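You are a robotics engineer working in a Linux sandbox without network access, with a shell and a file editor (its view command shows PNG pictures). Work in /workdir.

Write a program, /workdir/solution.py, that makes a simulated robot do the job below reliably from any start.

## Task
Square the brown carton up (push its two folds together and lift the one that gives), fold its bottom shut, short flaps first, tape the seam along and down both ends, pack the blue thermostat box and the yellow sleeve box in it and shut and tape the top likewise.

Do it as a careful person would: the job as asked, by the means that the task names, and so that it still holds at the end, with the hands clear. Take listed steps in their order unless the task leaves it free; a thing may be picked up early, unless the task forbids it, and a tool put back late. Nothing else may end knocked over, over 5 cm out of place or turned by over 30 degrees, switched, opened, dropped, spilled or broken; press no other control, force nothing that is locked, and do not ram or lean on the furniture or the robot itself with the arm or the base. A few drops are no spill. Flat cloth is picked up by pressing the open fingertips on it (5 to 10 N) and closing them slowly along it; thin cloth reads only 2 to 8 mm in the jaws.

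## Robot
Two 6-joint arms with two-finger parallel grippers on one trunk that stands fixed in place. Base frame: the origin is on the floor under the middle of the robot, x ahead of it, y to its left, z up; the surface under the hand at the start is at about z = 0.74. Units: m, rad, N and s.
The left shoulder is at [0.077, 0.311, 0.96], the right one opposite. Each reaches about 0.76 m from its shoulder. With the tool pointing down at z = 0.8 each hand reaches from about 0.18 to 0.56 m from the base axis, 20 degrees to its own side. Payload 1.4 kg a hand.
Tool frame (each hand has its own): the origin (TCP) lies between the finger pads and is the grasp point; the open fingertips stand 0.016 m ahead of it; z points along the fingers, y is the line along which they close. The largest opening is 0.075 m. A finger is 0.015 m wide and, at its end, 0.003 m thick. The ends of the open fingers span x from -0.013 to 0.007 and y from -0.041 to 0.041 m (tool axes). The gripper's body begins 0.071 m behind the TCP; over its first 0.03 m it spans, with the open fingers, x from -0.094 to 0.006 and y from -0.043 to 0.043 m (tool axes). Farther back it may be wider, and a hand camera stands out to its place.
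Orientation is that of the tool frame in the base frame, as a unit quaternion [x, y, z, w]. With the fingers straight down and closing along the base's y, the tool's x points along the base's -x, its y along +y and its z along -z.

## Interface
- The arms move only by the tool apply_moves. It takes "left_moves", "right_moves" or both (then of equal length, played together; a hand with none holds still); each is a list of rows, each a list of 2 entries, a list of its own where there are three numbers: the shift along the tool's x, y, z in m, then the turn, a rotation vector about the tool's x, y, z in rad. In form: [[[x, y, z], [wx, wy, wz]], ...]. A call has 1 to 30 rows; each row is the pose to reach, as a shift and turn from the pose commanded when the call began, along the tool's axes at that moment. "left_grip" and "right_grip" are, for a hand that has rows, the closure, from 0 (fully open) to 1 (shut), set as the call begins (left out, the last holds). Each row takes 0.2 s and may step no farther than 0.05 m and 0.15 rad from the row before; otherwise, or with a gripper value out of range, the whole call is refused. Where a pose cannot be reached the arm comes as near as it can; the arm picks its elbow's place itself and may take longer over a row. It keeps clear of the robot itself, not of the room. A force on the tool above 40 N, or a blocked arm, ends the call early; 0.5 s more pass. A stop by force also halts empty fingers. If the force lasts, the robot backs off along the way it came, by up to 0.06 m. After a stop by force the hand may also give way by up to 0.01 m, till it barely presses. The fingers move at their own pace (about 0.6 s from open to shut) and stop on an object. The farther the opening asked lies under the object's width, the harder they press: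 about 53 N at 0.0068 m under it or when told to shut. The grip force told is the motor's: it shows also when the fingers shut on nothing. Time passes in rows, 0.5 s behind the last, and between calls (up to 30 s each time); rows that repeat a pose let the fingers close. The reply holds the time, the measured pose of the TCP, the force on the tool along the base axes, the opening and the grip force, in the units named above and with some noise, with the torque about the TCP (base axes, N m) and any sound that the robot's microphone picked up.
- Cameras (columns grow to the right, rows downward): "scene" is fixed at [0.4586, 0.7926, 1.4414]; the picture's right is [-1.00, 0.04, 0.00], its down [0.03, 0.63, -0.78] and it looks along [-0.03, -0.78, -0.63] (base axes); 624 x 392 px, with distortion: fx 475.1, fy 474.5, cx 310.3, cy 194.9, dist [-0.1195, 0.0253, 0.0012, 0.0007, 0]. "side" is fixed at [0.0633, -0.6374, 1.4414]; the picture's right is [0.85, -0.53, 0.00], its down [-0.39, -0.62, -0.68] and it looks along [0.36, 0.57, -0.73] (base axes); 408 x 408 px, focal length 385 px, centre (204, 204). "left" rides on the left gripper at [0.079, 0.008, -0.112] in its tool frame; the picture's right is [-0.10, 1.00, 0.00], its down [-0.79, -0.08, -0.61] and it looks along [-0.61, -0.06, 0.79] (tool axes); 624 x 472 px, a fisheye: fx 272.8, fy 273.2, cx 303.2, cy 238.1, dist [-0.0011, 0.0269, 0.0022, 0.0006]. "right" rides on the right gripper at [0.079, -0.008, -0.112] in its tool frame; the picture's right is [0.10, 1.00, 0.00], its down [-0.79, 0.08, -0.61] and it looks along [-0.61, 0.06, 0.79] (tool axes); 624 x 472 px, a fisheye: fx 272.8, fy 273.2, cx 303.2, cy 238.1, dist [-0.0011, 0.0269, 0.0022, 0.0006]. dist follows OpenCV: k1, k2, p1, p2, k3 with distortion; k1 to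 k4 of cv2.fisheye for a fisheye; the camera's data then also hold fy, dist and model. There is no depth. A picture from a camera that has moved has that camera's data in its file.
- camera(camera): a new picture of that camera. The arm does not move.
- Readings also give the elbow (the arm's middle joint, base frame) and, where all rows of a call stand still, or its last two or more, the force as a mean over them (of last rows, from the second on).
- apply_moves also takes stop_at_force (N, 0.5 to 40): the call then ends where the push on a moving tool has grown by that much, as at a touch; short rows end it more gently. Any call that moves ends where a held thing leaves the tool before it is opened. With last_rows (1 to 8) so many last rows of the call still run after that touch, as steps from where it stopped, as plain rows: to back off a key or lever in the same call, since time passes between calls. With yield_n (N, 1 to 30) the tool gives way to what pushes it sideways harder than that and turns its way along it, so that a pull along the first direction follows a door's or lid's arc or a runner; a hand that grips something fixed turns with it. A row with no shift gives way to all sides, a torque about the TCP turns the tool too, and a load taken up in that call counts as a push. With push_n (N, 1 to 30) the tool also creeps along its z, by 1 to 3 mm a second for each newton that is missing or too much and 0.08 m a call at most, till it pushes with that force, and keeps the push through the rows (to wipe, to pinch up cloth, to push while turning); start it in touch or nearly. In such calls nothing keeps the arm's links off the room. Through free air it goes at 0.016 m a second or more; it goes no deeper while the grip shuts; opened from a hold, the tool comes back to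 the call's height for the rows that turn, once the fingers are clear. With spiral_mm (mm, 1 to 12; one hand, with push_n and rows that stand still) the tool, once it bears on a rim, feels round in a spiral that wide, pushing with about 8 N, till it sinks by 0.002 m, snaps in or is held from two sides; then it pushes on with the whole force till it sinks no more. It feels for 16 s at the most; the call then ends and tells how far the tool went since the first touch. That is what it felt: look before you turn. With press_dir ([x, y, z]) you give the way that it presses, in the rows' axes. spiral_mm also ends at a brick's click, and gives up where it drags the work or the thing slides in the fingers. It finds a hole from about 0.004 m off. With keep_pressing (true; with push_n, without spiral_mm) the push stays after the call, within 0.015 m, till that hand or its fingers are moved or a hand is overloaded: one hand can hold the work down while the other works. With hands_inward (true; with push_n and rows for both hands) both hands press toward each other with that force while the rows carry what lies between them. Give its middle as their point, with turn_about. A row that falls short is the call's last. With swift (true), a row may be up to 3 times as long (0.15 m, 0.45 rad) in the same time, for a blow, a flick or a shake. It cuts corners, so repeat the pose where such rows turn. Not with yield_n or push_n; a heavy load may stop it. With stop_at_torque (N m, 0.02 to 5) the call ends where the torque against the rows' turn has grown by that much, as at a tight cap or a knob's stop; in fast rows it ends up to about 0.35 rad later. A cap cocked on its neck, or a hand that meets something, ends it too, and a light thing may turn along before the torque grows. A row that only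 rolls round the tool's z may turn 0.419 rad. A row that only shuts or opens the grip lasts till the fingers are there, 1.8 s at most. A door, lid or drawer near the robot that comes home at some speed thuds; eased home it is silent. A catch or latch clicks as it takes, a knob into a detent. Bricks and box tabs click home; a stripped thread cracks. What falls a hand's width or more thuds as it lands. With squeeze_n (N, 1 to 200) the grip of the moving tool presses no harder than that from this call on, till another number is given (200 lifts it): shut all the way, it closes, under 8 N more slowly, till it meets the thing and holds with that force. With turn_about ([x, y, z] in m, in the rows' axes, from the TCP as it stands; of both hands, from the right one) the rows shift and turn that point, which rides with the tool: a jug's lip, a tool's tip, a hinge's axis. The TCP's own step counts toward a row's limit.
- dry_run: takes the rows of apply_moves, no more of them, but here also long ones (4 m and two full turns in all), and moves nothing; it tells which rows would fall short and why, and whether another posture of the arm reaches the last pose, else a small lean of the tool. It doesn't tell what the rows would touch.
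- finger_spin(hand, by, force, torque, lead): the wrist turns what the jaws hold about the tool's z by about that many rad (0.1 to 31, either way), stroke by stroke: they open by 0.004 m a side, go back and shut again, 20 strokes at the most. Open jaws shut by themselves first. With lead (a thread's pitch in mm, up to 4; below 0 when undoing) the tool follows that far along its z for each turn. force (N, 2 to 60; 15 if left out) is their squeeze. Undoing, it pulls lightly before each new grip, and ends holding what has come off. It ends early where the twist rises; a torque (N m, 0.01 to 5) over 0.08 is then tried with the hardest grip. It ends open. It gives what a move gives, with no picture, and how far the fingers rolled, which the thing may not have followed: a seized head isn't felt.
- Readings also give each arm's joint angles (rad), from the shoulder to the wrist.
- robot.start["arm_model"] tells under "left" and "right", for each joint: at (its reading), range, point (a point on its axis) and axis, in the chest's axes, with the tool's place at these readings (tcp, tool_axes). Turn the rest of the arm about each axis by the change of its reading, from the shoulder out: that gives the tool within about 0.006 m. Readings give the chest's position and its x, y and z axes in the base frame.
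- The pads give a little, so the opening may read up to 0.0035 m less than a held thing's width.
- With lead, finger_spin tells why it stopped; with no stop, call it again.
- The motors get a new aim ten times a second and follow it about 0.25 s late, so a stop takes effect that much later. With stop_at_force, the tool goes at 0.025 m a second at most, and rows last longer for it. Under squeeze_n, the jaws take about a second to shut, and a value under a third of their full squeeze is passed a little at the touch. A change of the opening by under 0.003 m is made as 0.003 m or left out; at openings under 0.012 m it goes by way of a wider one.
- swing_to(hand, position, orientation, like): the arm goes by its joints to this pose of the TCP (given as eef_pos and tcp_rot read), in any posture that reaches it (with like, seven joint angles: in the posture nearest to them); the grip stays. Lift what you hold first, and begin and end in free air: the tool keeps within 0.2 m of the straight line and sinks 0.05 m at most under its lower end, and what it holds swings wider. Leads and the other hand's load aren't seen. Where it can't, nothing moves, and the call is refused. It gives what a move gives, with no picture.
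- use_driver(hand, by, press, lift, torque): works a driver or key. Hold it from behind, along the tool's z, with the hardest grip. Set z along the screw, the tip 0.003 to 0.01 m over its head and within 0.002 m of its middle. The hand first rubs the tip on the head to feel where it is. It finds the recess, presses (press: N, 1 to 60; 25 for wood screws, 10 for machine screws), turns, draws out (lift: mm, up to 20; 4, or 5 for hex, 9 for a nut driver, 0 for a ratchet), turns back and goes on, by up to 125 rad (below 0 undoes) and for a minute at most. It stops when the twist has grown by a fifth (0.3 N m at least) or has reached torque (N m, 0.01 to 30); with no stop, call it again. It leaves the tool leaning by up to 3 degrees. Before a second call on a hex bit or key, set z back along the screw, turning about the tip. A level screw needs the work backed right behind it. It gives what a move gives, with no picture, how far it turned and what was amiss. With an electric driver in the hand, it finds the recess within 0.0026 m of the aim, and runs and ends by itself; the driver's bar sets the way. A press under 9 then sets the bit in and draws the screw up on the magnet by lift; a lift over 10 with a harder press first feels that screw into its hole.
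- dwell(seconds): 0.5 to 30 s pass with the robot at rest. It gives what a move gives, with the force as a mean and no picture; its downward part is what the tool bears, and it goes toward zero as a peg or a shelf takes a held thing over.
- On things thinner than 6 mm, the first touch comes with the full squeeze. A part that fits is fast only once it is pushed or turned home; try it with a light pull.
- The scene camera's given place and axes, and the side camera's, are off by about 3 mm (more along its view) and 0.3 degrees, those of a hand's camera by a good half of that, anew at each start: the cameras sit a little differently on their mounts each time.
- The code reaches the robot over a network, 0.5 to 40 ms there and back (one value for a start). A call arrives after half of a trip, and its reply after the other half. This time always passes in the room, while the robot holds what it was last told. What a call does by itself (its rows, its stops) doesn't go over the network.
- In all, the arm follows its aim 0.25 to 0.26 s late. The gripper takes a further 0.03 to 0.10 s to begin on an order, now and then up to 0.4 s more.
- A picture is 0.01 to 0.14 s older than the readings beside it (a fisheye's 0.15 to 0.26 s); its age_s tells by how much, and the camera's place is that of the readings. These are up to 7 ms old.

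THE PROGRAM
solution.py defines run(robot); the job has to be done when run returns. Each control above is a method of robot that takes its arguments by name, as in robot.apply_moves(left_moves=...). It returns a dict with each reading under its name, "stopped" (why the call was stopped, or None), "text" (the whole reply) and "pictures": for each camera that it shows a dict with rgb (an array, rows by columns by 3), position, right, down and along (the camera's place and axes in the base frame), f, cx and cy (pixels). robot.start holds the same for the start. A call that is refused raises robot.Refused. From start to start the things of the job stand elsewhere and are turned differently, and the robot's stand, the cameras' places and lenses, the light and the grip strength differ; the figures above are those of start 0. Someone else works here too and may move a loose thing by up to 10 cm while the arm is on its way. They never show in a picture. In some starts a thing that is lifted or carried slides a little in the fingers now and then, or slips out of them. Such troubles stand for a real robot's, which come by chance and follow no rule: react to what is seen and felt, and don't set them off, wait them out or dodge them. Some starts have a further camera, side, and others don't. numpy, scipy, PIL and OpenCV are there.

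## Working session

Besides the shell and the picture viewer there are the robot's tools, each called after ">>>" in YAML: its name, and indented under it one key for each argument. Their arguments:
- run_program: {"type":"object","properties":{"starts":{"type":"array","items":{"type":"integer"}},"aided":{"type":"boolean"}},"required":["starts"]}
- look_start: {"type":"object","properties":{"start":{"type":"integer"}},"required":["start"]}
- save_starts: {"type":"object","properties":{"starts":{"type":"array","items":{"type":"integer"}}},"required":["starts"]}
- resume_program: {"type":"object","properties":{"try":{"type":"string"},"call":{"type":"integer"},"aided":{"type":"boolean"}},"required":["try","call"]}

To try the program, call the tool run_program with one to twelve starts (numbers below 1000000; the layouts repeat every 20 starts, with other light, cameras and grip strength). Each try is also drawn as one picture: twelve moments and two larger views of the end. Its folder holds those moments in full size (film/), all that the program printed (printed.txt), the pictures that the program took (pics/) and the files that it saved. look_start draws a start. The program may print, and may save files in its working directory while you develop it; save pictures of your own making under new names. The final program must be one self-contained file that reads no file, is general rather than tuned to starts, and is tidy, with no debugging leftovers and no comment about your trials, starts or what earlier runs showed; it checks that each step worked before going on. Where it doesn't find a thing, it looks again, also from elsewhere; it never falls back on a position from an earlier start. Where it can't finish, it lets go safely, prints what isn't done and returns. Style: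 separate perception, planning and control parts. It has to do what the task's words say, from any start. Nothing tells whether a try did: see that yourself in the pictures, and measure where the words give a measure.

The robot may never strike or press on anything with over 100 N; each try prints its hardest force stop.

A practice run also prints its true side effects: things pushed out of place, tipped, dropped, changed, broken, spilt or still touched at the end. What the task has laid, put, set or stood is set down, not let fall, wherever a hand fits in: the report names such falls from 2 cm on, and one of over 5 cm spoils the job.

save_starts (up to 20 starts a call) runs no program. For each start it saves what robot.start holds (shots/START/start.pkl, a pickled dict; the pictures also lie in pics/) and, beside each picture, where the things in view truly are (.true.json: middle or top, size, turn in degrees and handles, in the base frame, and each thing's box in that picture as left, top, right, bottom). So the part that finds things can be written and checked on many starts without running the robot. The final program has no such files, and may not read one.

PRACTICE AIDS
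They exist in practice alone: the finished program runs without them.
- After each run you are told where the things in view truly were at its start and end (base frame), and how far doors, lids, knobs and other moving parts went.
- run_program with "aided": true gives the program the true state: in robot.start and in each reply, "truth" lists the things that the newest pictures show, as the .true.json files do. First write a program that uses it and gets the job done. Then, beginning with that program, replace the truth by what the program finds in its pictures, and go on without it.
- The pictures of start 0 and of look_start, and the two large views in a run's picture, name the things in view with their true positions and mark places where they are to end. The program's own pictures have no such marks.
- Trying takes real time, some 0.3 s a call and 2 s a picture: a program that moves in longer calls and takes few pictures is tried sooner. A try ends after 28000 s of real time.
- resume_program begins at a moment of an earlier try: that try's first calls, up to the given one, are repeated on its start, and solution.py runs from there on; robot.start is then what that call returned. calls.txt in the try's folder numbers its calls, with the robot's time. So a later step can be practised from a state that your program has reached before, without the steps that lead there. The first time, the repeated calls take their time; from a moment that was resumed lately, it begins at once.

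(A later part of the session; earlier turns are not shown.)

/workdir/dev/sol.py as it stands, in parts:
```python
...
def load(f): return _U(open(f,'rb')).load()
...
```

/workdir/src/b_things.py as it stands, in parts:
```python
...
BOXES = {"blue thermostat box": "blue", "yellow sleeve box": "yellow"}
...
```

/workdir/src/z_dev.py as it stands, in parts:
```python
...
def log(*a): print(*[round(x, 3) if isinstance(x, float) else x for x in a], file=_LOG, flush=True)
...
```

>>> run_program:
  starts: [3023,3024,3025,3026,3027,3028,3029,3030,3031,3032,3033,3034]
  aided: true

```text
start 3023: the program ran to its end; ended at 863 s after 487 calls; force stops 0; side effects: none; picture: runs/102_start3023/film.png
truly, at the start (base frame, m): brown carton middle [0.402, -0.27, 0.742], turned -87.0 degrees; blue thermostat box middle [0.558, -0.058, 0.76], turned -14.0 degrees; brown carton inside top [0.358, -0.273, 0.818], turned -87.0 degrees; yellow sleeve box middle [0.393, -0.032, 0.76], turned 112.0 degrees; brown carton back bottom flap middle [0.322, -0.425, 0.751], turned to 0.0 degrees (shut 90.0, open 0.0); brown carton front bottom flap middle [0.314, -0.275, 0.742], turned to 0.0 degrees (shut 90.0, open 0.0); brown carton left bottom flap middle [0.316, -0.245, 0.748], turned to 0.0 degrees (shut 90.0, open 0.0); brown carton back wall middle [0.411, -0.42, 0.751], turned to 178.0 degrees (shut 90.0, open 0.0); brown carton left wall middle [0.401, -0.24, 0.748], turned to 2.0 degrees (shut 90.0, open 0.0); brown carton back top flap middle [0.5, -0.415, 0.751], turned to 0.0 degrees (shut 90.0, open 0.0); brown carton front top flap middle [0.491, -0.265, 0.742], turned to 0.0 degrees (shut 90.0, open 0.0); brown carton left top flap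 middle [0.486, -0.235, 0.748], turned to 0.0 degrees (shut 90.0, open 0.0)
truly, at the end (base frame, m): brown carton middle [0.446, -0.057, 0.792], turned -54.0 degrees; brown carton right top flap middle [0.425, -0.159, 0.839], turned to 90.0 degrees (shut 90.0, open 0.0); brown carton back wall middle [0.323, -0.149, 0.792], turned to 90.4 degrees (shut 90.0, open 0.0); brown carton back top flap middle [0.353, -0.126, 0.843], turned to 90.3 degrees (shut 90.0, open 0.0); brown carton right wall middle [0.447, -0.189, 0.792], turned to 89.6 degrees (shut 90.0, open 0.0); red tape gun middle [0.501, -0.714, 0.769], turned 0.0 degrees; brown carton back bottom flap middle [0.353, -0.126, 0.742], turned to 90.0 degrees (shut 90.0, open 0.0); brown carton front top flap middle [0.415, -0.08, 0.843], turned to 90.3 degrees (shut 90.0, open 0.0)
truly, parts that move: brown carton back bottom flap turns from 90 (shut) to 0 (open) degrees: 0 at the start, -23.1 to 90.3 on the way, 90 at the end; brown carton front bottom flap turns from 90 (shut) to 0 (open) degrees: 0 at the start, -1.5 to 90.3 on the way, 90 at the end; brown carton left bottom flap turns from 90 (shut) to 0 (open) degrees: 0 at the start, 0 to 103.6 on the way, 89.7 at the end; brown carton back wall turns from 90 (shut) to 0 (open) degrees: 178 at the start, 47.9 to 178 on the way, 90.4 at the end; brown carton left wall turns from 90 (shut) to 0 (open) degrees: 2 at the start, 2 to 132.1 on the way, 89.6 at the end; brown carton back top flap turns from 90 (shut) to 0 (open) degrees: 0 at the start, 0 to 90.3 on the way, 90.3 at the end; brown carton front top flap turns from 90 (shut) to 0 (open) degrees: 0 at the start, -26.1 to 90.3 on the way, 90.3 at the end; brown carton left top flap turns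 from 90 (shut) to 0 (open) degrees: 0 at the start, -2.6 to 98.2 on the way, 90 at the end

start 3024: the program ran to its end; ended at 841 s after 479 calls; force stops 0; side effects: none; picture: runs/102_start3024/film.png
truly, at the start (base frame, m): brown carton middle [0.314, -0.172, 0.742], turned -84.0 degrees; blue thermostat box middle [0.305, 0.028, 0.76], turned -161.0 degrees; brown carton inside top [0.27, -0.177, 0.818], turned -84.0 degrees; yellow sleeve box middle [0.371, 0.174, 0.76], turned 172.0 degrees; brown carton left wall middle [0.311, -0.142, 0.748], turned to 2.0 degrees (shut 90.0, open 0.0); brown carton left top flap middle [0.396, -0.133, 0.748], turned to 0.0 degrees (shut 90.0, open 0.0); brown carton front top flap middle [0.403, -0.163, 0.742], turned to 0.0 degrees (shut 90.0, open 0.0); brown carton back wall middle [0.33, -0.321, 0.751], turned to 178.0 degrees (shut 90.0, open 0.0); brown carton left bottom flap middle [0.227, -0.151, 0.748], turned to 0.0 degrees (shut 90.0, open 0.0); brown carton front bottom flap middle [0.226, -0.181, 0.742], turned to 0.0 degrees (shut 90.0, open 0.0); brown carton back top flap middle [0.418, -0.312, 0.751], turned to 0.0 degrees (shut 90.0, open 0.0); brown carton right wall middle [0.333, -0.351, 0.744], turned to 2.0 degrees (shut 90.0, open 0.0); brown carton back bottom flap middle [0.241, -0.33, 0.751], turned to 0.0 degrees (shut 90.0, open 0.0); brown carton right top flap middle [0.417, -0.342, 0.744], turned to -0.0 degrees (shut 90.0, open 0.0); brown carton right bottom flap middle [0.248, -0.36, 0.744], turned to -0.0 degrees (shut 90.0, open 0.0); leaflet middle [0.586, -0.114, 0.873], turned -89.0 degrees
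truly, at the end (base frame, m): brown carton middle [0.415, -0.098, 0.792], turned -56.0 degrees; red tape gun middle [0.37, -0.588, 0.769], turned -12.0 degrees; brown carton right top flap middle [0.389, -0.198, 0.839], turned to 89.9 degrees (shut 90.0, open 0.0); brown carton right wall middle [0.41, -0.23, 0.792], turned to 89.5 degrees (shut 90.0, open 0.0); brown carton back top flap middle [0.319, -0.163, 0.843], turned to 90.2 degrees (shut 90.0, open 0.0); brown carton back wall middle [0.287, -0.184, 0.792], turned to 90.5 degrees (shut 90.0, open 0.0); brown carton front top flap middle [0.383, -0.119, 0.843], turned to 89.8 degrees (shut 90.0, open 0.0)
truly, parts that move: brown carton left wall turns from 90 (shut) to 0 (open) degrees: 2 at the start, 2 to 132 on the way, 89.5 at the end; brown carton left top flap turns from 90 (shut) to 0 (open) degrees: 0 at the start, -1.3 to 97.9 on the way, 89.9 at the end; brown carton front top flap turns from 90 (shut) to 0 (open) degrees: 0 at the start, -17.3 to 89.8 on the way, 89.8 at the end; brown carton back wall turns from 90 (shut) to 0 (open) degrees: 178 at the start, 48 to 178 on the way, 90.5 at the end; brown carton left bottom flap turns from 90 (shut) to 0 (open) degrees: 0 at the start, -3.7 to 101.4 on the way, 89.7 at the end; brown carton front bottom flap turns from 90 (shut) to 0 (open) degrees: 0 at the start, -1.5 to 90.3 on the way, 90 at the end; brown carton back top flap turns from 90 (shut) to 0 (open) degrees: 0 at the start, 0 to 90.3 on the way, 90.2 at the end; brown carton right wall turns from 90 (shut) to 0 (open) degrees: 2 at the start, 2 to 132 on the way, 89.5 at the end

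start 3025: the program ran to its end; ended at 773 s after 416 calls; force stops 0; side effects: none; picture: runs/102_start3025/film.png
truly, at the start (base frame, m): brown carton middle [0.305, -0.254, 0.742], turned -86.0 degrees; blue thermostat box middle [0.45, -0.064, 0.76], turned 109.0 degrees; brown carton inside top [0.261, -0.257, 0.818], turned -86.0 degrees; yellow sleeve box middle [0.444, 0.124, 0.76], turned 3.0 degrees; brown carton left wall middle [0.303, -0.224, 0.748], turned to 2.0 degrees (shut 90.0, open 0.0); brown carton left bottom flap middle [0.218, -0.23, 0.748], turned to 0.0 degrees (shut 90.0, open 0.0); brown carton left top flap middle [0.388, -0.217, 0.748], turned to 0.0 degrees (shut 90.0, open 0.0); brown carton front bottom flap middle [0.217, -0.26, 0.742], turned to 0.0 degrees (shut 90.0, open 0.0); brown carton front top flap middle [0.394, -0.247, 0.742], turned to 0.0 degrees (shut 90.0, open 0.0); brown carton back wall middle [0.316, -0.403, 0.751], turned to 178.0 degrees (shut 90.0, open 0.0); brown carton back bottom flap middle [0.228, -0.41, 0.751], turned to 0.0 degrees (shut 90.0, open 0.0); brown carton back top flap middle [0.405, -0.397, 0.751], turned to 0.0 degrees (shut 90.0, open 0.0); leaflet middle [0.653, -0.277, 0.873], turned -96.0 degrees; red tape gun middle [0.374, -0.629, 0.769], turned 21.0 degrees
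truly, at the end (base frame, m): brown carton middle [0.459, -0.06, 0.792], turned -58.0 degrees; red tape gun middle [0.376, -0.634, 0.769], turned 21.0 degrees; brown carton right top flap middle [0.43, -0.16, 0.839], turned to 90.0 degrees (shut 90.0, open 0.0); brown carton back wall middle [0.329, -0.143, 0.792], turned to 90.4 degrees (shut 90.0, open 0.0); brown carton right wall middle [0.451, -0.192, 0.792], turned to 89.6 degrees (shut 90.0, open 0.0); brown carton back top flap middle [0.361, -0.122, 0.843], turned to 90.3 degrees (shut 90.0, open 0.0); brown carton back bottom flap middle [0.361, -0.122, 0.742], turned to 90.0 degrees (shut 90.0, open 0.0); brown carton front top flap middle [0.426, -0.081, 0.843], turned to 90.3 degrees (shut 90.0, open 0.0)
truly, parts that move: brown carton left wall turns from 90 (shut) to 0 (open) degrees: 2 at the start, 2 to 130.4 on the way, 89.6 at the end; brown carton left bottom flap turns from 90 (shut) to 0 (open) degrees: 0 at the start, 0 to 99.1 on the way, 89.7 at the end; brown carton left top flap turns from 90 (shut) to 0 (open) degrees: 0 at the start, -1.4 to 97.9 on the way, 90 at the end; brown carton front bottom flap turns from 90 (shut) to 0 (open) degrees: 0 at the start, -1.3 to 90.3 on the way, 90 at the end; brown carton front top flap turns from 90 (shut) to 0 (open) degrees: 0 at the start, -0.5 to 90.3 on the way, 90.3 at the end; brown carton back wall turns from 90 (shut) to 0 (open) degrees: 178 at the start, 49.6 to 178 on the way, 90.4 at the end; brown carton back bottom flap turns from 90 (shut) to 0 (open) degrees: 0 at the start, -21.6 to 90.3 on the way, 90 at the end; brown carton back top flap turns from 90 (shut) to 0 (open) degrees: 0 at the start, -0.4 to 90.3 on the way,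 90.3 at the end

start 3026: the program ran to its end; ended at 807 s after 447 calls; force stops 0; side effects: none; picture: runs/102_start3026/film.png
truly, at the start (base frame, m): brown carton middle [0.445, -0.155, 0.742], turned -90.0 degrees; blue thermostat box middle [0.519, 0.013, 0.76], turned -16.0 degrees; brown carton inside top [0.4, -0.155, 0.818], turned -90.0 degrees; yellow sleeve box middle [0.487, 0.176, 0.76], turned 1.0 degrees; brown carton left bottom flap middle [0.36, -0.125, 0.748], turned to 0.0 degrees (shut 90.0, open 0.0); brown carton front bottom flap middle [0.356, -0.155, 0.742], turned to 0.0 degrees (shut 90.0, open 0.0); brown carton left wall middle [0.445, -0.125, 0.748], turned to 2.0 degrees (shut 90.0, open 0.0); brown carton back bottom flap middle [0.356, -0.305, 0.751], turned to 0.0 degrees (shut 90.0, open 0.0); brown carton back wall middle [0.445, -0.305, 0.751], turned to 178.0 degrees (shut 90.0, open 0.0); brown carton right bottom flap middle [0.36, -0.335, 0.744], turned to -0.0 degrees (shut 90.0, open 0.0); brown carton left top flap middle [0.53, -0.125, 0.748], turned to 0.0 degrees (shut 90.0, open 0.0); brown carton front top flap middle [0.534, -0.155, 0.742], turned to 0.0 degrees (shut 90.0, open 0.0); brown carton right wall middle [0.445, -0.335, 0.744], turned to 2.0 degrees (shut 90.0, open 0.0); brown carton back top flap middle [0.534, -0.305, 0.751], turned to 0.0 degrees (shut 90.0, open 0.0)
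truly, at the end (base frame, m): brown carton middle [0.447, -0.057, 0.792], turned -57.0 degrees; red tape gun middle [0.482, -0.593, 0.769], turned 10.0 degrees; brown carton right top flap middle [0.42, -0.157, 0.839], turned to 90.0 degrees (shut 90.0, open 0.0); brown carton right wall middle [0.441, -0.189, 0.792], turned to 89.6 degrees (shut 90.0, open 0.0); brown carton back wall middle [0.319, -0.142, 0.792], turned to 90.4 degrees (shut 90.0, open 0.0); brown carton back top flap middle [0.351, -0.121, 0.843], turned to 90.3 degrees (shut 90.0, open 0.0); brown carton back bottom flap middle [0.351, -0.121, 0.742], turned to 90.0 degrees (shut 90.0, open 0.0); brown carton front top flap middle [0.415, -0.078, 0.843], turned to 90.3 degrees (shut 90.0, open 0.0)
truly, parts that move: brown carton left bottom flap turns from 90 (shut) to 0 (open) degrees: 0 at the start, 0 to 102.6 on the way, 89.7 at the end; brown carton front bottom flap turns from 90 (shut) to 0 (open) degrees: 0 at the start, -1.5 to 90.3 on the way, 90 at the end; brown carton left wall turns from 90 (shut) to 0 (open) degrees: 2 at the start, 2 to 132.2 on the way, 89.6 at the end; brown carton back bottom flap turns from 90 (shut) to 0 (open) degrees: 0 at the start, -23.4 to 90.3 on the way, 90 at the end; brown carton back wall turns from 90 (shut) to 0 (open) degrees: 178 at the start, 47.8 to 178 on the way, 90.4 at the end; brown carton right bottom flap turns from 90 (shut) to 0 (open) degrees: -0 at the start, -1.5 to 99 on the way, 89.7 at the end; brown carton left top flap turns from 90 (shut) to 0 (open) degrees: 0 at the start, -1.4 to 98.1 on the way, 90 at the end; brown carton front top flap turns from 90 (shut) to 0 (open) degrees: 0 at the start, -21.2 to 90.3 on the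 way, 90.3 at the end

start 3027: the program ran to its end; ended at 929 s after 524 calls; force stops 0; side effects: none; picture: runs/102_start3027/film.png
truly, at the start (base frame, m): brown carton middle [0.381, -0.248, 0.742], turned -60.0 degrees; blue thermostat box middle [0.63, -0.067, 0.76], turned -34.0 degrees; brown carton inside top [0.342, -0.271, 0.818], turned -60.0 degrees; yellow sleeve box middle [0.441, -0.027, 0.76], turned 6.0 degrees; brown carton left bottom flap middle [0.292, -0.265, 0.748], turned to 0.0 degrees (shut 90.0, open 0.0); brown carton front bottom flap middle [0.304, -0.293, 0.742], turned to 0.0 degrees (shut 90.0, open 0.0); brown carton back bottom flap middle [0.379, -0.423, 0.751], turned to 0.0 degrees (shut 90.0, open 0.0); brown carton left wall middle [0.365, -0.222, 0.748], turned to 2.0 degrees (shut 90.0, open 0.0); brown carton right bottom flap middle [0.397, -0.447, 0.744], turned to -0.0 degrees (shut 90.0, open 0.0); brown carton back wall middle [0.456, -0.378, 0.751], turned to 178.0 degrees (shut 90.0, open 0.0); brown carton left top flap middle [0.439, -0.18, 0.748], turned to 0.0 degrees (shut 90.0, open 0.0); brown carton front top flap middle [0.457, -0.204, 0.742], turned to 0.0 degrees (shut 90.0, open 0.0); brown carton back top flap middle [0.533, -0.334, 0.751], turned to 0.0 degrees (shut 90.0, open 0.0)
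truly, at the end (base frame, m): brown carton middle [0.461, -0.061, 0.792], turned -57.0 degrees; brown carton right top flap middle [0.434, -0.161, 0.839], turned to 90.0 degrees (shut 90.0, open 0.0); brown carton back wall middle [0.332, -0.145, 0.792], turned to 90.4 degrees (shut 90.0, open 0.0); brown carton back top flap middle [0.364, -0.124, 0.843], turned to 90.3 degrees (shut 90.0, open 0.0); brown carton right wall middle [0.455, -0.193, 0.792], turned to 89.6 degrees (shut 90.0, open 0.0); red tape gun middle [0.514, -0.665, 0.769], turned 20.0 degrees; brown carton back bottom flap middle [0.364, -0.124, 0.742], turned to 90.0 degrees (shut 90.0, open 0.0); brown carton front top flap middle [0.429, -0.082, 0.843], turned to 90.3 degrees (shut 90.0, open 0.0)
truly, parts that move: brown carton left bottom flap turns from 90 (shut) to 0 (open) degrees: 0 at the start, 0 to 102.5 on the way, 89.7 at the end; brown carton front bottom flap turns from 90 (shut) to 0 (open) degrees: 0 at the start, 0 to 90.3 on the way, 90 at the end; brown carton back bottom flap turns from 90 (shut) to 0 (open) degrees: 0 at the start, -23.3 to 90.3 on the way, 90 at the end; brown carton left wall turns from 90 (shut) to 0 (open) degrees: 2 at the start, 2 to 131.9 on the way, 89.6 at the end; brown carton right bottom flap turns from 90 (shut) to 0 (open) degrees: -0 at the start, -1.6 to 98.3 on the way, 89.7 at the end; brown carton back wall turns from 90 (shut) to 0 (open) degrees: 178 at the start, 48.1 to 178 on the way, 90.4 at the end; brown carton left top flap turns from 90 (shut) to 0 (open) degrees: 0 at the start, -1.4 to 98.4 on the way, 90 at the end; brown carton front top flap turns from 90 (shut) to 0 (open) degrees: 0 at the start, -2.2 to 90.3 on the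 way, 90.3 at the end

start 3028: the program ran to its end; ended at 829 s after 458 calls; force stops 0; side effects: none; picture: runs/102_start3028/film.png
truly, at the start (base frame, m): brown carton middle [0.483, -0.261, 0.742], turned -85.0 degrees; blue thermostat box middle [0.458, -0.029, 0.76], turned -123.0 degrees; brown carton inside top [0.438, -0.265, 0.818], turned -85.0 degrees; yellow sleeve box middle [0.642, -0.093, 0.76], turned -179.0 degrees; brown carton front bottom flap middle [0.394, -0.268, 0.742], turned to 0.0 degrees (shut 90.0, open 0.0); brown carton back bottom flap middle [0.406, -0.418, 0.751], turned to 0.0 degrees (shut 90.0, open 0.0); brown carton left bottom flap middle [0.396, -0.238, 0.748], turned to 0.0 degrees (shut 90.0, open 0.0); brown carton back wall middle [0.495, -0.411, 0.751], turned to 178.0 degrees (shut 90.0, open 0.0); brown carton left wall middle [0.48, -0.231, 0.748], turned to 2.0 degrees (shut 90.0, open 0.0); brown carton front top flap middle [0.571, -0.254, 0.742], turned to 0.0 degrees (shut 90.0, open 0.0); brown carton left top flap middle [0.565, -0.225, 0.748], turned to 0.0 degrees (shut 90.0, open 0.0); brown carton back top flap middle [0.583, -0.404, 0.751], turned to 0.0 degrees (shut 90.0, open 0.0); red tape gun middle [0.532, -0.645, 0.769], turned -11.0 degrees
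truly, at the end (base frame, m): brown carton middle [0.453, -0.06, 0.792], turned -53.0 degrees; brown carton back wall middle [0.331, -0.153, 0.792], turned to 90.4 degrees (shut 90.0, open 0.0); brown carton right top flap middle [0.434, -0.161, 0.839], turned to 90.0 degrees (shut 90.0, open 0.0); brown carton back top flap middle [0.362, -0.13, 0.843], turned to 90.3 degrees (shut 90.0, open 0.0); brown carton right wall middle [0.457, -0.192, 0.792], turned to 89.6 degrees (shut 90.0, open 0.0); red tape gun middle [0.535, -0.646, 0.769], turned -11.0 degrees; brown carton back bottom flap middle [0.362, -0.13, 0.742], turned to 90.0 degrees (shut 90.0, open 0.0); brown carton front top flap middle [0.423, -0.083, 0.843], turned to 90.3 degrees (shut 90.0, open 0.0)
truly, parts that move: brown carton front bottom flap turns from 90 (shut) to 0 (open) degrees: 0 at the start, 0 to 90.3 on the way, 90 at the end; brown carton back bottom flap turns from 90 (shut) to 0 (open) degrees: 0 at the start, -24.4 to 90.2 on the way, 90 at the end; brown carton left bottom flap turns from 90 (shut) to 0 (open) degrees: 0 at the start, 0 to 105.6 on the way, 89.7 at the end; brown carton back wall turns from 90 (shut) to 0 (open) degrees: 178 at the start, 46.9 to 178 on the way, 90.4 at the end; brown carton left wall turns from 90 (shut) to 0 (open) degrees: 2 at the start, 2 to 133.1 on the way, 89.6 at the end; brown carton front top flap turns from 90 (shut) to 0 (open) degrees: 0 at the start, -19.5 to 90.3 on the way, 90.3 at the end; brown carton left top flap turns from 90 (shut) to 0 (open) degrees: 0 at the start, -1 to 98.2 on the way, 90 at the end; brown carton back top flap turns from 90 (shut) to 0 (open) degrees: 0 at the start, -0.6 to 90.3 on the way, 90.3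 at the end

start 3029: the program ran to its end; ended at 800 s after 448 calls; force stops 0; side effects: none; picture: runs/102_start3029/film.png
truly, at the start (base frame, m): blue thermostat box middle [0.429, 0.009, 0.76], turned -180.0 degrees; brown carton inside top [0.4, -0.155, 0.818], turned -90.0 degrees; yellow sleeve box middle [0.477, 0.167, 0.76], turned 83.0 degrees; brown carton back bottom flap middle [0.356, -0.305, 0.751], turned to 0.0 degrees (shut 90.0, open 0.0); brown carton back wall middle [0.445, -0.305, 0.751], turned to 178.0 degrees (shut 90.0, open 0.0); red tape gun middle [0.484, -0.591, 0.769], turned 10.0 degrees; brown carton back top flap middle [0.534, -0.305, 0.751], turned to 0.0 degrees (shut 90.0, open 0.0); brown carton front bottom flap middle [0.356, -0.155, 0.742], turned to 0.0 degrees (shut 90.0, open 0.0); brown carton left bottom flap middle [0.36, -0.125, 0.748], turned to 0.0 degrees (shut 90.0, open 0.0)
truly, at the end (base frame, m): brown carton middle [0.452, -0.077, 0.792], turned -57.0 degrees; red tape gun middle [0.483, -0.593, 0.769], turned 10.0 degrees; brown carton right top flap middle [0.426, -0.177, 0.839], turned to 89.9 degrees (shut 90.0, open 0.0); brown carton back top flap middle [0.356, -0.141, 0.843], turned to 90.2 degrees (shut 90.0, open 0.0); brown carton back wall middle [0.325, -0.162, 0.792], turned to 90.4 degrees (shut 90.0, open 0.0); brown carton right wall middle [0.447, -0.209, 0.792], turned to 89.6 degrees (shut 90.0, open 0.0); brown carton back bottom flap middle [0.356, -0.141, 0.742], turned to 90.0 degrees (shut 90.0, open 0.0); brown carton front top flap middle [0.421, -0.098, 0.843], turned to 90.2 degrees (shut 90.0, open 0.0); brown carton left top flap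 middle [0.351, -0.062, 0.839], turned to 89.9 degrees (shut 90.0, open 0.0)
truly, parts that move: brown carton back bottom flap turns from 90 (shut) to 0 (open) degrees: 0 at the start, -23 to 90.3 on the way, 90 at the end; brown carton back wall turns from 90 (shut) to 0 (open) degrees: 178 at the start, 48.3 to 178 on the way, 90.4 at the end; brown carton back top flap turns from 90 (shut) to 0 (open) degrees: 0 at the start, 0 to 90.3 on the way, 90.2 at the end; brown carton front bottom flap turns from 90 (shut) to 0 (open) degrees: 0 at the start, 0 to 90.3 on the way, 90 at the end; brown carton left bottom flap turns from 90 (shut) to 0 (open) degrees: 0 at the start, 0 to 102.6 on the way, 89.7 at the end; brown carton left wall turns from 90 (shut) to 0 (open) degrees: 2 at the start, 2 to 131.7 on the way, 89.6 at the end; brown carton front top flap turns from 90 (shut) to 0 (open) degrees: 0 at the start, -19.8 to 90.2 on the way, 90.2 at the end; brown carton left top flap turns from 90 (shut) to 0 (open) degrees: 0 at the start, -1.6 to 98.2 on the way, 89.9 at the end

start 3030: the program ran to its end; ended at 813 s after 458 calls; force stops 0; side effects: none; picture: runs/102_start3030/film.png
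truly, at the start (base frame, m): brown carton middle [0.343, -0.192, 0.742], turned -74.0 degrees; blue thermostat box middle [0.449, 0.044, 0.76], turned -178.0 degrees; brown carton inside top [0.3, -0.204, 0.818], turned -74.0 degrees; yellow sleeve box middle [0.391, 0.171, 0.76], turned 54.0 degrees; brown carton left wall middle [0.335, -0.163, 0.748], turned to 2.0 degrees (shut 90.0, open 0.0); brown carton left bottom flap middle [0.253, -0.186, 0.748], turned to 0.0 degrees (shut 90.0, open 0.0); brown carton left top flap middle [0.417, -0.14, 0.748], turned to 0.0 degrees (shut 90.0, open 0.0); brown carton front bottom flap middle [0.257, -0.216, 0.742], turned to 0.0 degrees (shut 90.0, open 0.0); brown carton front top flap middle [0.428, -0.168, 0.742], turned to 0.0 degrees (shut 90.0, open 0.0); brown carton back wall middle [0.383, -0.337, 0.751], turned to 178.0 degrees (shut 90.0, open 0.0); brown carton back bottom flap middle [0.298, -0.36, 0.751], turned to 0.0 degrees (shut 90.0, open 0.0); brown carton back top flap middle [0.469, -0.313, 0.751], turned to 0.0 degrees (shut 90.0, open 0.0); brown carton right bottom flap middle [0.309, -0.388, 0.744], turned to -0.0 degrees (shut 90.0, open 0.0); brown carton right top flap middle [0.473, -0.343, 0.744], turned to -0.0 degrees (shut 90.0, open 0.0); red tape gun middle [0.386, -0.523, 0.769], turned 19.0 degrees; leaflet middle [0.71, -0.196, 0.873], turned -93.0 degrees
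truly, at the end (base frame, m): brown carton middle [0.463, -0.058, 0.792], turned -56.0 degrees; red tape gun middle [0.386, -0.524, 0.769], turned 19.0 degrees; brown carton right top flap middle [0.438, -0.158, 0.839], turned to 90.0 degrees (shut 90.0, open 0.0); brown carton back wall middle [0.336, -0.144, 0.792], turned to 90.4 degrees (shut 90.0, open 0.0); brown carton back top flap middle [0.368, -0.123, 0.843], turned to 90.3 degrees (shut 90.0, open 0.0); brown carton right wall middle [0.459, -0.19, 0.792], turned to 89.6 degrees (shut 90.0, open 0.0); brown carton back bottom flap middle [0.368, -0.123, 0.742], turned to 90.0 degrees (shut 90.0, open 0.0)
truly, parts that move: brown carton left wall turns from 90 (shut) to 0 (open) degrees: 2 at the start, 2 to 130.3 on the way, 89.6 at the end; brown carton left bottom flap turns from 90 (shut) to 0 (open) degrees: 0 at the start, 0 to 100.2 on the way, 89.7 at the end; brown carton left top flap turns from 90 (shut) to 0 (open) degrees: 0 at the start, -1.4 to 98 on the way, 90 at the end; brown carton front bottom flap turns from 90 (shut) to 0 (open) degrees: 0 at the start, -1.5 to 90 on the way, 90 at the end; brown carton front top flap turns from 90 (shut) to 0 (open) degrees: 0 at the start, -0.6 to 90.3 on the way, 90.3 at the end; brown carton back wall turns from 90 (shut) to 0 (open) degrees: 178 at the start, 49.7 to 178 on the way, 90.4 at the end; brown carton back bottom flap turns from 90 (shut) to 0 (open) degrees: 0 at the start, -22.3 to 90 on the way, 90 at the end; brown carton back top flap turns from 90 (shut) to 0 (open) degrees: 0 at the start, -0.3 to 90.3 on the way, 90.3 at the end

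start 3031: the program ran to its end; ended at 827 s after 458 calls; force stops 0; side effects: none; picture: runs/102_start3031/film.png
truly, at the start (base frame, m): brown carton middle [0.465, -0.143, 0.742], turned -101.0 degrees; blue thermostat box middle [0.558, 0.046, 0.76], turned -148.0 degrees; brown carton inside top [0.422, -0.134, 0.818], turned -101.0 degrees; yellow sleeve box middle [0.498, 0.218, 0.76], turned 41.0 degrees; red tape gun middle [0.434, -0.591, 0.769], turned 10.0 degrees; brown carton right bottom flap middle [0.348, -0.303, 0.744], turned to -0.0 degrees (shut 90.0, open 0.0); brown carton right wall middle [0.431, -0.32, 0.744], turned to 2.0 degrees (shut 90.0, open 0.0); brown carton back bottom flap middle [0.35, -0.273, 0.751], turned to 0.0 degrees (shut 90.0, open 0.0); brown carton back wall middle [0.437, -0.29, 0.751], turned to 178.0 degrees (shut 90.0, open 0.0); brown carton right top flap middle [0.515, -0.335, 0.744], turned to -0.0 degrees (shut 90.0, open 0.0); brown carton back top flap middle [0.524, -0.307, 0.751], turned to 0.0 degrees (shut 90.0, open 0.0)
truly, at the end (base frame, m): brown carton middle [0.451, -0.061, 0.792], turned -57.0 degrees; red tape gun middle [0.433, -0.595, 0.769], turned 11.0 degrees; brown carton right top flap middle [0.425, -0.161, 0.839], turned to 89.9 degrees (shut 90.0, open 0.0); brown carton back top flap middle [0.356, -0.125, 0.843], turned to 90.1 degrees (shut 90.0, open 0.0); brown carton back wall middle [0.324, -0.146, 0.792], turned to 90.4 degrees (shut 90.0, open 0.0); brown carton right wall middle [0.446, -0.193, 0.792], turned to 89.6 degrees (shut 90.0, open 0.0); brown carton back bottom flap middle [0.356, -0.125, 0.742], turned to 90.0 degrees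 (shut 90.0, open 0.0); brown carton front top flap middle [0.42, -0.082, 0.843], turned to 90.2 degrees (shut 90.0, open 0.0)
truly, parts that move: brown carton right bottom flap turns from 90 (shut) to 0 (open) degrees: -0 at the start, -1.1 to 97.9 on the way, 89.7 at the end; brown carton right wall turns from 90 (shut) to 0 (open) degrees: 2 at the start, 2 to 132.1 on the way, 89.6 at the end; brown carton back bottom flap turns from 90 (shut) to 0 (open) degrees: 0 at the start, -23.8 to 90.3 on the way, 90 at the end; brown carton back wall turns from 90 (shut) to 0 (open) degrees: 178 at the start, 47.9 to 178 on the way, 90.4 at the end; brown carton right top flap turns from 90 (shut) to 0 (open) degrees: -0 at the start, -0 to 95 on the way, 89.9 at the end; brown carton back top flap turns from 90 (shut) to 0 (open) degrees: 0 at the start, -0.3 to 90.1 on the way, 90.1 at the end; brown carton front bottom flap turns from 90 (shut) to 0 (open) degrees: 0 at the start, -0.8 to 90.1 on the way, 90 at the end; brown carton left wall turns from 90 (shut) to 0 (open) degrees: 2 at the start, 2 to 132.1 on the way, 89.6 at the end

start 3032: the program ran to its end; ended at 833 s after 444 calls; force stops 0; side effects: none; picture: runs/102_start3032/film.png
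truly, at the start (base frame, m): brown carton middle [0.345, -0.226, 0.742], turned -102.0 degrees; blue thermostat box middle [0.278, 0.025, 0.76], turned 143.0 degrees; brown carton inside top [0.301, -0.217, 0.818], turned -102.0 degrees; yellow sleeve box middle [0.502, 0.158, 0.76], turned -85.0 degrees; brown carton left wall middle [0.351, -0.196, 0.748], turned to 2.0 degrees (shut 90.0, open 0.0); brown carton left bottom flap middle [0.268, -0.179, 0.748], turned to 0.0 degrees (shut 90.0, open 0.0); brown carton front bottom flap middle [0.258, -0.208, 0.742], turned to 0.0 degrees (shut 90.0, open 0.0); brown carton left top flap middle [0.434, -0.213, 0.748], turned to 0.0 degrees (shut 90.0, open 0.0); brown carton front top flap middle [0.432, -0.244, 0.742], turned to 0.0 degrees (shut 90.0, open 0.0); brown carton back wall middle [0.315, -0.373, 0.751], turned to 178.0 degrees (shut 90.0, open 0.0); brown carton back bottom flap middle [0.228, -0.355, 0.751], turned to 0.0 degrees (shut 90.0, open 0.0); brown carton back top flap middle [0.402, -0.391, 0.751], turned to 0.0 degrees (shut 90.0, open 0.0); brown carton right wall middle [0.309, -0.402, 0.744], turned to 2.0 degrees (shut 90.0, open 0.0); brown carton right bottom flap middle [0.226, -0.385, 0.744], turned to -0.0 degrees (shut 90.0, open 0.0); brown carton right top flap middle [0.392, -0.419, 0.744], turned to -0.0 degrees (shut 90.0, open 0.0); leaflet middle [0.602, -0.258, 0.873], turned -105.0 degrees
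truly, at the end (base frame, m): brown carton middle [0.452, -0.064, 0.792], turned -57.0 degrees; red tape gun middle [0.453, -0.586, 0.769], turned -4.0 degrees; brown carton right top flap middle [0.425, -0.164, 0.839], turned to 89.9 degrees (shut 90.0, open 0.0); brown carton back wall middle [0.323, -0.148, 0.792], turned to 90.4 degrees (shut 90.0, open 0.0); brown carton right wall middle [0.446, -0.196, 0.792], turned to 89.6 degrees (shut 90.0, open 0.0); brown carton back top flap middle [0.356, -0.128, 0.843], turned to 90.2 degrees (shut 90.0, open 0.0); leaflet middle [0.603, -0.259, 0.873], turned -106.0 degrees; brown carton back bottom flap middle [0.356, -0.128, 0.742], turned to 90.0 degrees (shut 90.0, open 0.0); brown carton front top flap middle [0.42, -0.085, 0.843], turned to 90.1 degrees (shut 90.0, open 0.0)
truly, parts that move: brown carton left wall turns from 90 (shut) to 0 (open) degrees: 2 at the start, 2 to 130.9 on the way, 89.6 at the end; brown carton left bottom flap turns from 90 (shut) to 0 (open) degrees: 0 at the start, 0 to 99.4 on the way, 89.7 at the end; brown carton front bottom flap turns from 90 (shut) to 0 (open) degrees: 0 at the start, -1.5 to 90.1 on the way, 90 at the end; brown carton left top flap turns from 90 (shut) to 0 (open) degrees: 0 at the start, -0.1 to 98.1 on the way, 89.9 at the end; brown carton front top flap turns from 90 (shut) to 0 (open) degrees: 0 at the start, -19.4 to 90.1 on the way, 90.1 at the end; brown carton back wall turns from 90 (shut) to 0 (open) degrees: 178 at the start, 49.1 to 178 on the way, 90.4 at the end; brown carton back bottom flap turns from 90 (shut) to 0 (open) degrees: 0 at the start, -35.7 to 90 on the way, 90 at the end; brown carton back top flap turns from 90 (shut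) to 0 (open) degrees: 0 at the start, -0.6 to 90.3 on the way, 90.2 at the end

start 3033: the program ran to its end; ended at 814 s after 453 calls; force stops 0; side effects: none; picture: runs/102_start3033/film.png
truly, at the start (base frame, m): brown carton middle [0.288, -0.223, 0.742], turned -65.0 degrees; blue thermostat box middle [0.458, -0.011, 0.76], turned -38.0 degrees; brown carton inside top [0.248, -0.242, 0.818], turned -65.0 degrees; yellow sleeve box middle [0.304, 0.138, 0.76], turned -156.0 degrees; brown carton left wall middle [0.275, -0.195, 0.748], turned to 2.0 degrees (shut 90.0, open 0.0); brown carton left bottom flap middle [0.199, -0.232, 0.748], turned to 0.0 degrees (shut 90.0, open 0.0); brown carton left top flap middle [0.352, -0.159, 0.748], turned to 0.0 degrees (shut 90.0, open 0.0); brown carton front bottom flap middle [0.208, -0.261, 0.742], turned to 0.0 degrees (shut 90.0, open 0.0); brown carton front top flap middle [0.369, -0.184, 0.742], turned to 0.0 degrees (shut 90.0, open 0.0); brown carton back wall middle [0.353, -0.358, 0.751], turned to 178.0 degrees (shut 90.0, open 0.0); brown carton back bottom flap middle [0.273, -0.396, 0.751], turned to 0.0 degrees (shut 90.0, open 0.0); brown carton back top flap middle [0.433, -0.32, 0.751], turned to 0.0 degrees (shut 90.0, open 0.0); leaflet middle [0.685, -0.221, 0.873], turned -91.0 degrees
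truly, at the end (base frame, m): brown carton middle [0.478, -0.059, 0.792], turned -60.0 degrees; red tape gun middle [0.46, -0.63, 0.769], turned 15.0 degrees; brown carton right top flap middle [0.446, -0.158, 0.839], turned to 90.0 degrees (shut 90.0, open 0.0); brown carton back wall middle [0.345, -0.137, 0.792], turned to 90.4 degrees (shut 90.0, open 0.0); brown carton right wall middle [0.465, -0.191, 0.792], turned to 89.6 degrees (shut 90.0, open 0.0); brown carton back top flap middle [0.378, -0.118, 0.843], turned to 90.3 degrees (shut 90.0, open 0.0); brown carton back bottom flap middle [0.378, -0.118, 0.742], turned to 90.0 degrees (shut 90.0, open 0.0)
truly, parts that move: brown carton left wall turns from 90 (shut) to 0 (open) degrees: 2 at the start, 2 to 133.9 on the way, 89.6 at the end; brown carton left bottom flap turns from 90 (shut) to 0 (open) degrees: 0 at the start, 0 to 103.1 on the way, 89.7 at the end; brown carton left top flap turns from 90 (shut) to 0 (open) degrees: 0 at the start, -0.9 to 98 on the way, 90 at the end; brown carton front bottom flap turns from 90 (shut) to 0 (open) degrees: 0 at the start, 0 to 90.3 on the way, 90 at the end; brown carton front top flap turns from 90 (shut) to 0 (open) degrees: 0 at the start, -0.1 to 90.3 on the way, 90.3 at the end; brown carton back wall turns from 90 (shut) to 0 (open) degrees: 178 at the start, 46.1 to 178 on the way, 90.4 at the end; brown carton back bottom flap turns from 90 (shut) to 0 (open) degrees: 0 at the start, -23.2 to 90.3 on the way, 90 at the end; brown carton back top flap turns from 90 (shut) to 0 (open) degrees: 0 at the start, -0.9 to 90.3 on the way, 90.3 at the end

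start 3034: the program ran to its end; ended at 876 s after 494 calls; force stops 0; side effects: none; picture: runs/102_start3034/film.png
truly, at the start (base frame, m): brown carton middle [0.445, -0.255, 0.742], turned -90.0 degrees; blue thermostat box middle [0.468, -0.081, 0.76], turned -20.0 degrees; brown carton inside top [0.4, -0.255, 0.818], turned -90.0 degrees; yellow sleeve box middle [0.517, 0.081, 0.76], turned -88.0 degrees; brown carton front bottom flap middle [0.356, -0.255, 0.742], turned to 0.0 degrees (shut 90.0, open 0.0); brown carton left bottom flap middle [0.36, -0.225, 0.748], turned to 0.0 degrees (shut 90.0, open 0.0); brown carton back bottom flap middle [0.356, -0.405, 0.751], turned to 0.0 degrees (shut 90.0, open 0.0); brown carton right bottom flap middle [0.36, -0.435, 0.744], turned to -0.0 degrees (shut 90.0, open 0.0); brown carton left wall middle [0.445, -0.225, 0.748], turned to 2.0 degrees (shut 90.0, open 0.0); brown carton back wall middle [0.445, -0.405, 0.751], turned to 178.0 degrees (shut 90.0, open 0.0); brown carton right wall middle [0.445, -0.435, 0.744], turned to 2.0 degrees (shut 90.0, open 0.0); brown carton left top flap middle [0.53, -0.225, 0.748], turned to 0.0 degrees (shut 90.0, open 0.0); brown carton front top flap middle [0.534, -0.255, 0.742], turned to 0.0 degrees (shut 90.0, open 0.0); brown carton back top flap middle [0.534, -0.405, 0.751], turned to 0.0 degrees (shut 90.0, open 0.0); brown carton right top flap middle [0.53, -0.435, 0.744], turned to -0.0 degrees (shut 90.0, open 0.0)
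truly, at the end (base frame, m): brown carton middle [0.468, -0.066, 0.792], turned -59.0 degrees; brown carton right top flap middle [0.437, -0.165, 0.839], turned to 90.0 degrees (shut 90.0, open 0.0); red tape gun middle [0.477, -0.686, 0.769], turned 6.0 degrees; brown carton right wall middle [0.457, -0.197, 0.792], turned to 89.6 degrees (shut 90.0, open 0.0); brown carton back wall middle [0.336, -0.146, 0.792], turned to 90.4 degrees (shut 90.0, open 0.0); brown carton back top flap middle [0.369, -0.126, 0.843], turned to 90.3 degrees (shut 90.0, open 0.0); brown carton back bottom flap middle [0.369, -0.126, 0.742], turned to 90.0 degrees (shut 90.0, open 0.0); brown carton front top flap middle [0.435, -0.085, 0.843], turned to 90.3 degrees (shut 90.0, open 0.0)
truly, parts that move: brown carton front bottom flap turns from 90 (shut) to 0 (open) degrees: 0 at the start, 0 to 90.3 on the way, 90 at the end; brown carton left bottom flap turns from 90 (shut) to 0 (open) degrees: 0 at the start, 0 to 104.2 on the way, 89.7 at the end; brown carton back bottom flap turns from 90 (shut) to 0 (open) degrees: 0 at the start, -24 to 90.3 on the way, 90 at the end; brown carton right bottom flap turns from 90 (shut) to 0 (open) degrees: -0 at the start, -1.7 to 100 on the way, 89.7 at the end; brown carton left wall turns from 90 (shut) to 0 (open) degrees: 2 at the start, 2 to 132 on the way, 89.6 at the end; brown carton back wall turns from 90 (shut) to 0 (open) degrees: 178 at the start, 48 to 178 on the way, 90.4 at the end; brown carton right wall turns from 90 (shut) to 0 (open) degrees: 2 at the start, 2 to 132 on the way, 89.6 at the end; brown carton left top flap turns from 90 (shut) to 0 (open) degrees: 0 at the start, -1.4 to 98.2 on the way, 90 at the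 end
```

```bash
cd /workdir; dev/sm 102 | cut -c1-220
```

```text
start3023:
 s14 [387] TEXT ['stopped in row 6 (right hand): the held thing left the tool
 s14 [387] !! retry a move stopped: stopped in row 6 (right hand): the held thing left the tool
start3024:
start3025:
start3026:
start3027:
 s11 [316] !! retry the arms have no room to take the blue thermostat box
start3028:
start3029:
start3030:
start3031:
start3032:
start3033:
start3034:
 s11 [292] !! retry the arms have no room to take the blue thermostat box
```

```bash
cd /workdir && cat dev/lq; dev/lq 102_start3023 372 420 | cut -c1-190; echo ======; dev/lq 102_start3027 305 335 | grep -v '^ *\[' | cut -c1-190; echo =====;  dev/lq 102_start3034 281 312 | grep -v '^ *\[' | cut -c1-190; sed -n '/^def plan_packing/,/^def pack(/p' src/j_tape.py; grep -n "def plan_packing\|def pack_box" src/*.py
```

```text
#!/bin/bash
# lq RUN a b [regex] : the non-move lines between two calls
awk -v a=$2 -v b=$3 '{if (match($0,/^[ #T]*\[[0-9]+\]/)) {c=$0; sub(/^[^[]*\[/,"",c); sub(/\].*/,"",c)} if (c+0>=a && c+0<=b) print}' /workdir/runs/$1/log.txt | grep -E "${4:-^#|!!|TEXT|^inside|^choose}" | sed -E 's/ +/ /g; s/0\.([0-9])/.\1/g; s/ (sc|le|ri|si)[0-9]+\/[0-9]+//g; s/; the commanded.*//' | uniq | cut -c1-${W:-125} | head -${N:-40}
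# [373] fit61 tape g q=.97 x=.452 y=-.644 yaw=35 sd2.5 err [ 3. -0. 0.] yaw .1 tilt 0 handle [3. 0. 0.]
# [377] fit62 carton q=.77 x=.395 y=-.103 yaw=32 near=36 far=38 sd2.5 f[ 1 -5 0] n[ 1 -3 0] l[ 1 -4 0] r[ 0 -5 0] | btf=36 fb
# [381] fit63 carton q=.96 x=.387 y=-.104 yaw=36 sd4.2 f[ 2 -3 0] n[ 1 -2 0] l[ 3 -3 0] r[ 2 -2 0] | btf=90 fbf=90 ftf=85 ltf
# [384] fit64 tape g q=.99 x=.453 y=-.644 yaw=35 sd2.3 err [ 4. -0. 0.] yaw .1 tilt 0 handle [4. 0. 0.]
 TEXT ['stopped in row 6 (right hand): the held thing left the tool
!! retry a move stopped: stopped in row 6 (right hand): the held thing left the tool
choose draw back .042
# [396] fit65 carton q=.94 x=.384 y=-.102 yaw=37 near=49 left=48 far=50 right=48 sd3.7 f[0 1 0] n[0 1 0] r[1 1 0] | bbf=90 bt
# [400] fit66 tape g q=.96 x=.451 y=-.654 yaw=33 sd3.0 err [ 3. -0. 0.] yaw .5 tilt 0 handle [4. 0. 0.]
# [402] fit67 tape g q=.95 x=.451 y=-.655 yaw=33 sd3.1 err [ 3. -1. 0.] yaw .5 tilt 0 handle [ 4. -1. 0.]
choose turn the tape gun .024
choose move the tape gun .007
# [406] fit68 tape g q=.86 x=.452 y=-.654 yaw=34 sd2.5 err [4. 0. 0.] yaw .6 tilt 0 handle [4. 0. 0.]
choose move the tape gun .007
# [410] fit69 tape g q=.84 x=-.043 y=.018 z=.054 yaw=181 pitch=-29 roll=180 sd1.7 err [5. 1. 2.] yaw .5 tilt 1 handle [6. 1. 
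# [416] fit70 tape g q=.84 x=.447 y=-.642 yaw=35 sd2.5 err [ 2. -1. 0.] yaw .0 tilt 0 handle [ 2. -1. 0.]
# [420] fit71 carton q=.86 x=.386 y=-.106 yaw=36 near=51 left=51 far=56 right=49 sd2.6 f[ 2 -3 0] n[ 1 -2 0] l[ 2 -2 0] r[ 2 
======
# [306] fit50 carton q=.85 x=.427 y=-.050 yaw=1 sd1.6 f[0 1 0] n[0 2 0] l[0 0 1] r[-1 1 1] | bbf=90 fbf=90 lw=90 rbf=90
choose take the carton between them .015
choose take the carton between them .036
# [314] fit51 carton q=.91 x=.362 y=-.005 yaw=20 near=2 left=0 far=-1 right=-5 sd1.7 f[1 1 0] n[0 4 0] l[0 3 0] r[-1 3 0] | b
choose take the blue thermostat box .015
# [318] fit52 blue t q=1.00 x=.339 y=.166 yaw=-0 sd2.5 err [-1. 0. 0.] yaw -1.3 tilt 0
!! retry the arms have no room to take the blue thermostat box
choose take the carton between them .016
choose take the carton between them .07
# [325] fit53 carton q=.83 x=.363 y=-.003 yaw=20 near=1 left=-3 far=-1 right=-11 sd1.6 f[1 3 0] n[1 5 0] l[1 4 0] r[0 5 0] | 
choose take the carton between them .016
choose take the carton between them .069
# [332] fit54 carton q=.86 x=.367 y=-.100 yaw=4 near=1 left=-3 far=-1 right=-9 sd1.6 f[1 2 0] n[1 3 0] l[2 3 0] r[1 3 0] | bb
choose move the blue thermostat box .015
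# [335] fit55 blue t q=1.00 x=.340 y=.168 yaw=0 sd2.5 err [0. 2. 0.] yaw -.6 tilt 0
choose move the blue thermostat box .015
=====
# [282] fit45 carton q=.92 x=.426 y=-.049 yaw=1 sd1.6 f[-4 2 0] n[-4 3 0] l[-4 3 1] r[-3 4 1] | bbf=90 fbf=90 lw=90 rbf=90
choose take the carton between them .015
choose take the carton between them .035
# [290] fit46 carton q=.89 x=.362 y=-.003 yaw=20 near=2 left=-1 far=-0 right=0 sd1.7 f[-2 3 0] n[-2 3 0] l[-3 3 0] r[-3 3 0] 
choose take the blue thermostat box .014
# [294] fit47 blue t q=1.00 x=.331 y=.174 yaw=-1 sd2.5 err [-4. 1. 0.] yaw -.7 tilt 0
!! retry the arms have no room to take the blue thermostat box
choose take the carton between them .013
choose take the carton between them .054
# [301] fit48 carton q=.86 x=.363 y=-.002 yaw=20 near=1 left=-5 far=-0 right=-5 sd1.6 f[-1 4 0] n[-2 4 0] l[-2 4 0] r[-2 5 0]
choose take the carton between them .013
choose take the carton between them .053
# [308] fit49 carton q=.86 x=.366 y=-.099 yaw=5 near=1 left=-6 far=2 right=-5 sd1.6 f[-2 4 0] n[-2 4 0] l[-2 4 0] r[-1 4 0] |
choose move the blue thermostat box .015
# [311] fit50 blue t q=1.00 x=.332 y=.175 yaw=-1 sd2.5 err [-3. 2. 0.] yaw -.5 tilt 0
choose move the blue thermostat box .015
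src/e_ways.py:574:def plan_packing(cell, box, hand):
src/j_tape.py:201:def pack_box(cell, name):
```

```bash
cd /workdir && dev/sp <<'EOF'
for d in sorted(glob.glob('/workdir/runs/102_*')+glob.glob('/workdir/runs/094_*')):
    last={}; out=[]
    for l in open(d+'/log.txt'):
        if l.startswith('== step'): st=l.split()[2]
        m=re.match(r'# \[(\d+)\] fit(\d+)',l)
        if not m or not 4<=int(st)<=11: continue
        T=load(f'{d}/fit{m[2]}.pkl')['truth']
        for n in BOXES:
            if n in T:
                c=np.array(T[n]['centre'])
                if n in last and .003<np.linalg.norm(c-last[n][1])<.13 and c[2]<.765: out.append(f's{st} {n[:4]} [{last[n][0]}]->[{m[1]}] {last[n][1][:2]}->{c[:2]} yaw {T[n]["yaw"]}')
                last[n]=(m[1],c)
    if out: print(d[-13:],out)
EOF
sed -n '/^def go_over_carton/,$p' src/j_tape.py; sed -n '/^def plan_packing/,$p' src/e_ways.py
```

```text
094_start2012 ['s11 blue [282]->[286] [0.336 0.204]->[0.334 0.272] yaw 177.0']
102_start3027 ['s11 blue [314]->[318] [0.335 0.203]->[0.34  0.166] yaw 1.0', 's11 blue [340]->[346] [0.334 0.202]->[0.335 0.202] yaw 1.0']
102_start3034 ['s11 blue [290]->[294] [0.337 0.203]->[0.335 0.173] yaw 0.0', 's11 blue [316]->[322] [0.337 0.204]->[0.338 0.203] yaw 1.0']
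def go_over_carton(cell, grip=None):
    carton, ways = cell.approach("carton", plan_going_in, grip=grip, eyes=HANDS)
    if any(cell.barred("left", cell.body.arms["left"].joints(pose)) for pose in ways["left"]):
        cell.rest("right")
    return carton


def find_inside(cell, box):
    """The box as it lies in the carton, if the left hand sees it there from above."""
    pictures = cell.eyes.take("left")
    guess = box.at(cell.things["carton"].base @ Pose(Z * floor(cell), rz(90)))
    guess, scores = search(guess, pictures, 0.05, 50)
    log('inside', scores) #dev
    return cell.measure([guess], pictures, 0.01, 5) or guess if scores[0] > 0.25 else None


def take_from_inside(cell, name):
    """Lifts a box that has fallen into the carton. Returns whether the fingers have got it."""
    carton, box = go_over_carton(cell, 0.05), cell.things[name]
    across = (carton.base.inv() @ box.base).p[0]
    if abs(across) > 0.025:
        return False
    way = way_in(carton, floor(cell) + 0.038, np.clip(across, -0.015, 0.015))
    cell.body.move(step=0.008, rest=2, left=way)
    grasp = box.base.inv() @ way[-1]
    got = close_on(cell, "left", name, Pose(grasp.p * [1, 0, 1], rz(180) @ DOWN))
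    cell.body.move(step=0.012, rest=2, left=way[2::-1])
    return got


def lower_into_carton(cell):
    """Sets the box in the left hand down in the middle of the carton, on the one before."""
    carton = go_over_carton(cell)
    lowest = held_steady(cell, "left").blocks()[0].corners()[:, 2].max()
    way = way_in(carton, floor(cell) + lowest - 0.002)
    cell.body.move(step=0.012, rest=3, left=way)
    tell('in') #dev
    if cell.body.pose("left").p[2] > way[-1].p[2] + 0.018:
        raise Trouble("a box does not go down into the carton")
    box = let_go(cell, "left", 0.12)
    cell.body.move(step=0.015, rest=2, left=way[2::-1])
    tell('out', 'left'); log(_D['truth'].get(box.name)) #dev
    if not find_inside(cell, box):
        cell.lost[box.name] = "left"
        raise Trouble(f"the {box.name} is not to be seen in the carton")


def pack_box(cell, name):
    box = cell.things[name]
    if box.z > 0:
        take_from_inside(cell, name)
    else:
        if box.on_side or not possible(plan_packing, cell, box, "left"):
            shift(cell, x=0.365, y=-0.1, yaw=5.0)
            clear_the_table(cell)
        shift(cell, **PACKING_PLACE)
        middle = cell.things["carton"].rim.p
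        cell.go_to_view("right", middle, middle + [0, -0.4, 0.22], near=0.38, far=0.5, steepness=20)
        take(cell, "left", name, plan_packing)
        lift(cell, "left", 0.035)
    if cell.held["left"]:
        lower_into_carton(cell)
    cell.packed.append(cell.things.pop(name).name)


def pack(cell):
    for name in BOXES:
        if name not in cell.packed:
            pack_box(cell, name)
def plan_packing(cell, box, hand):
    """The plain grasp, which has to be free also when the carton stands ready beside the box."""
    rooms = cell.rooms(box.name, opening=OPEN)
    rooms[hand].blocks += drawn_back(cell, cell.things["carton"].but(**PACKING_PLACE)).solids()
    return choose(box.grasps((0,), (0,)), lambda grasp: ease(rooms, {hand: [box.base @ grasp]}),
                  f"take the {box.name}", least=0), None
```

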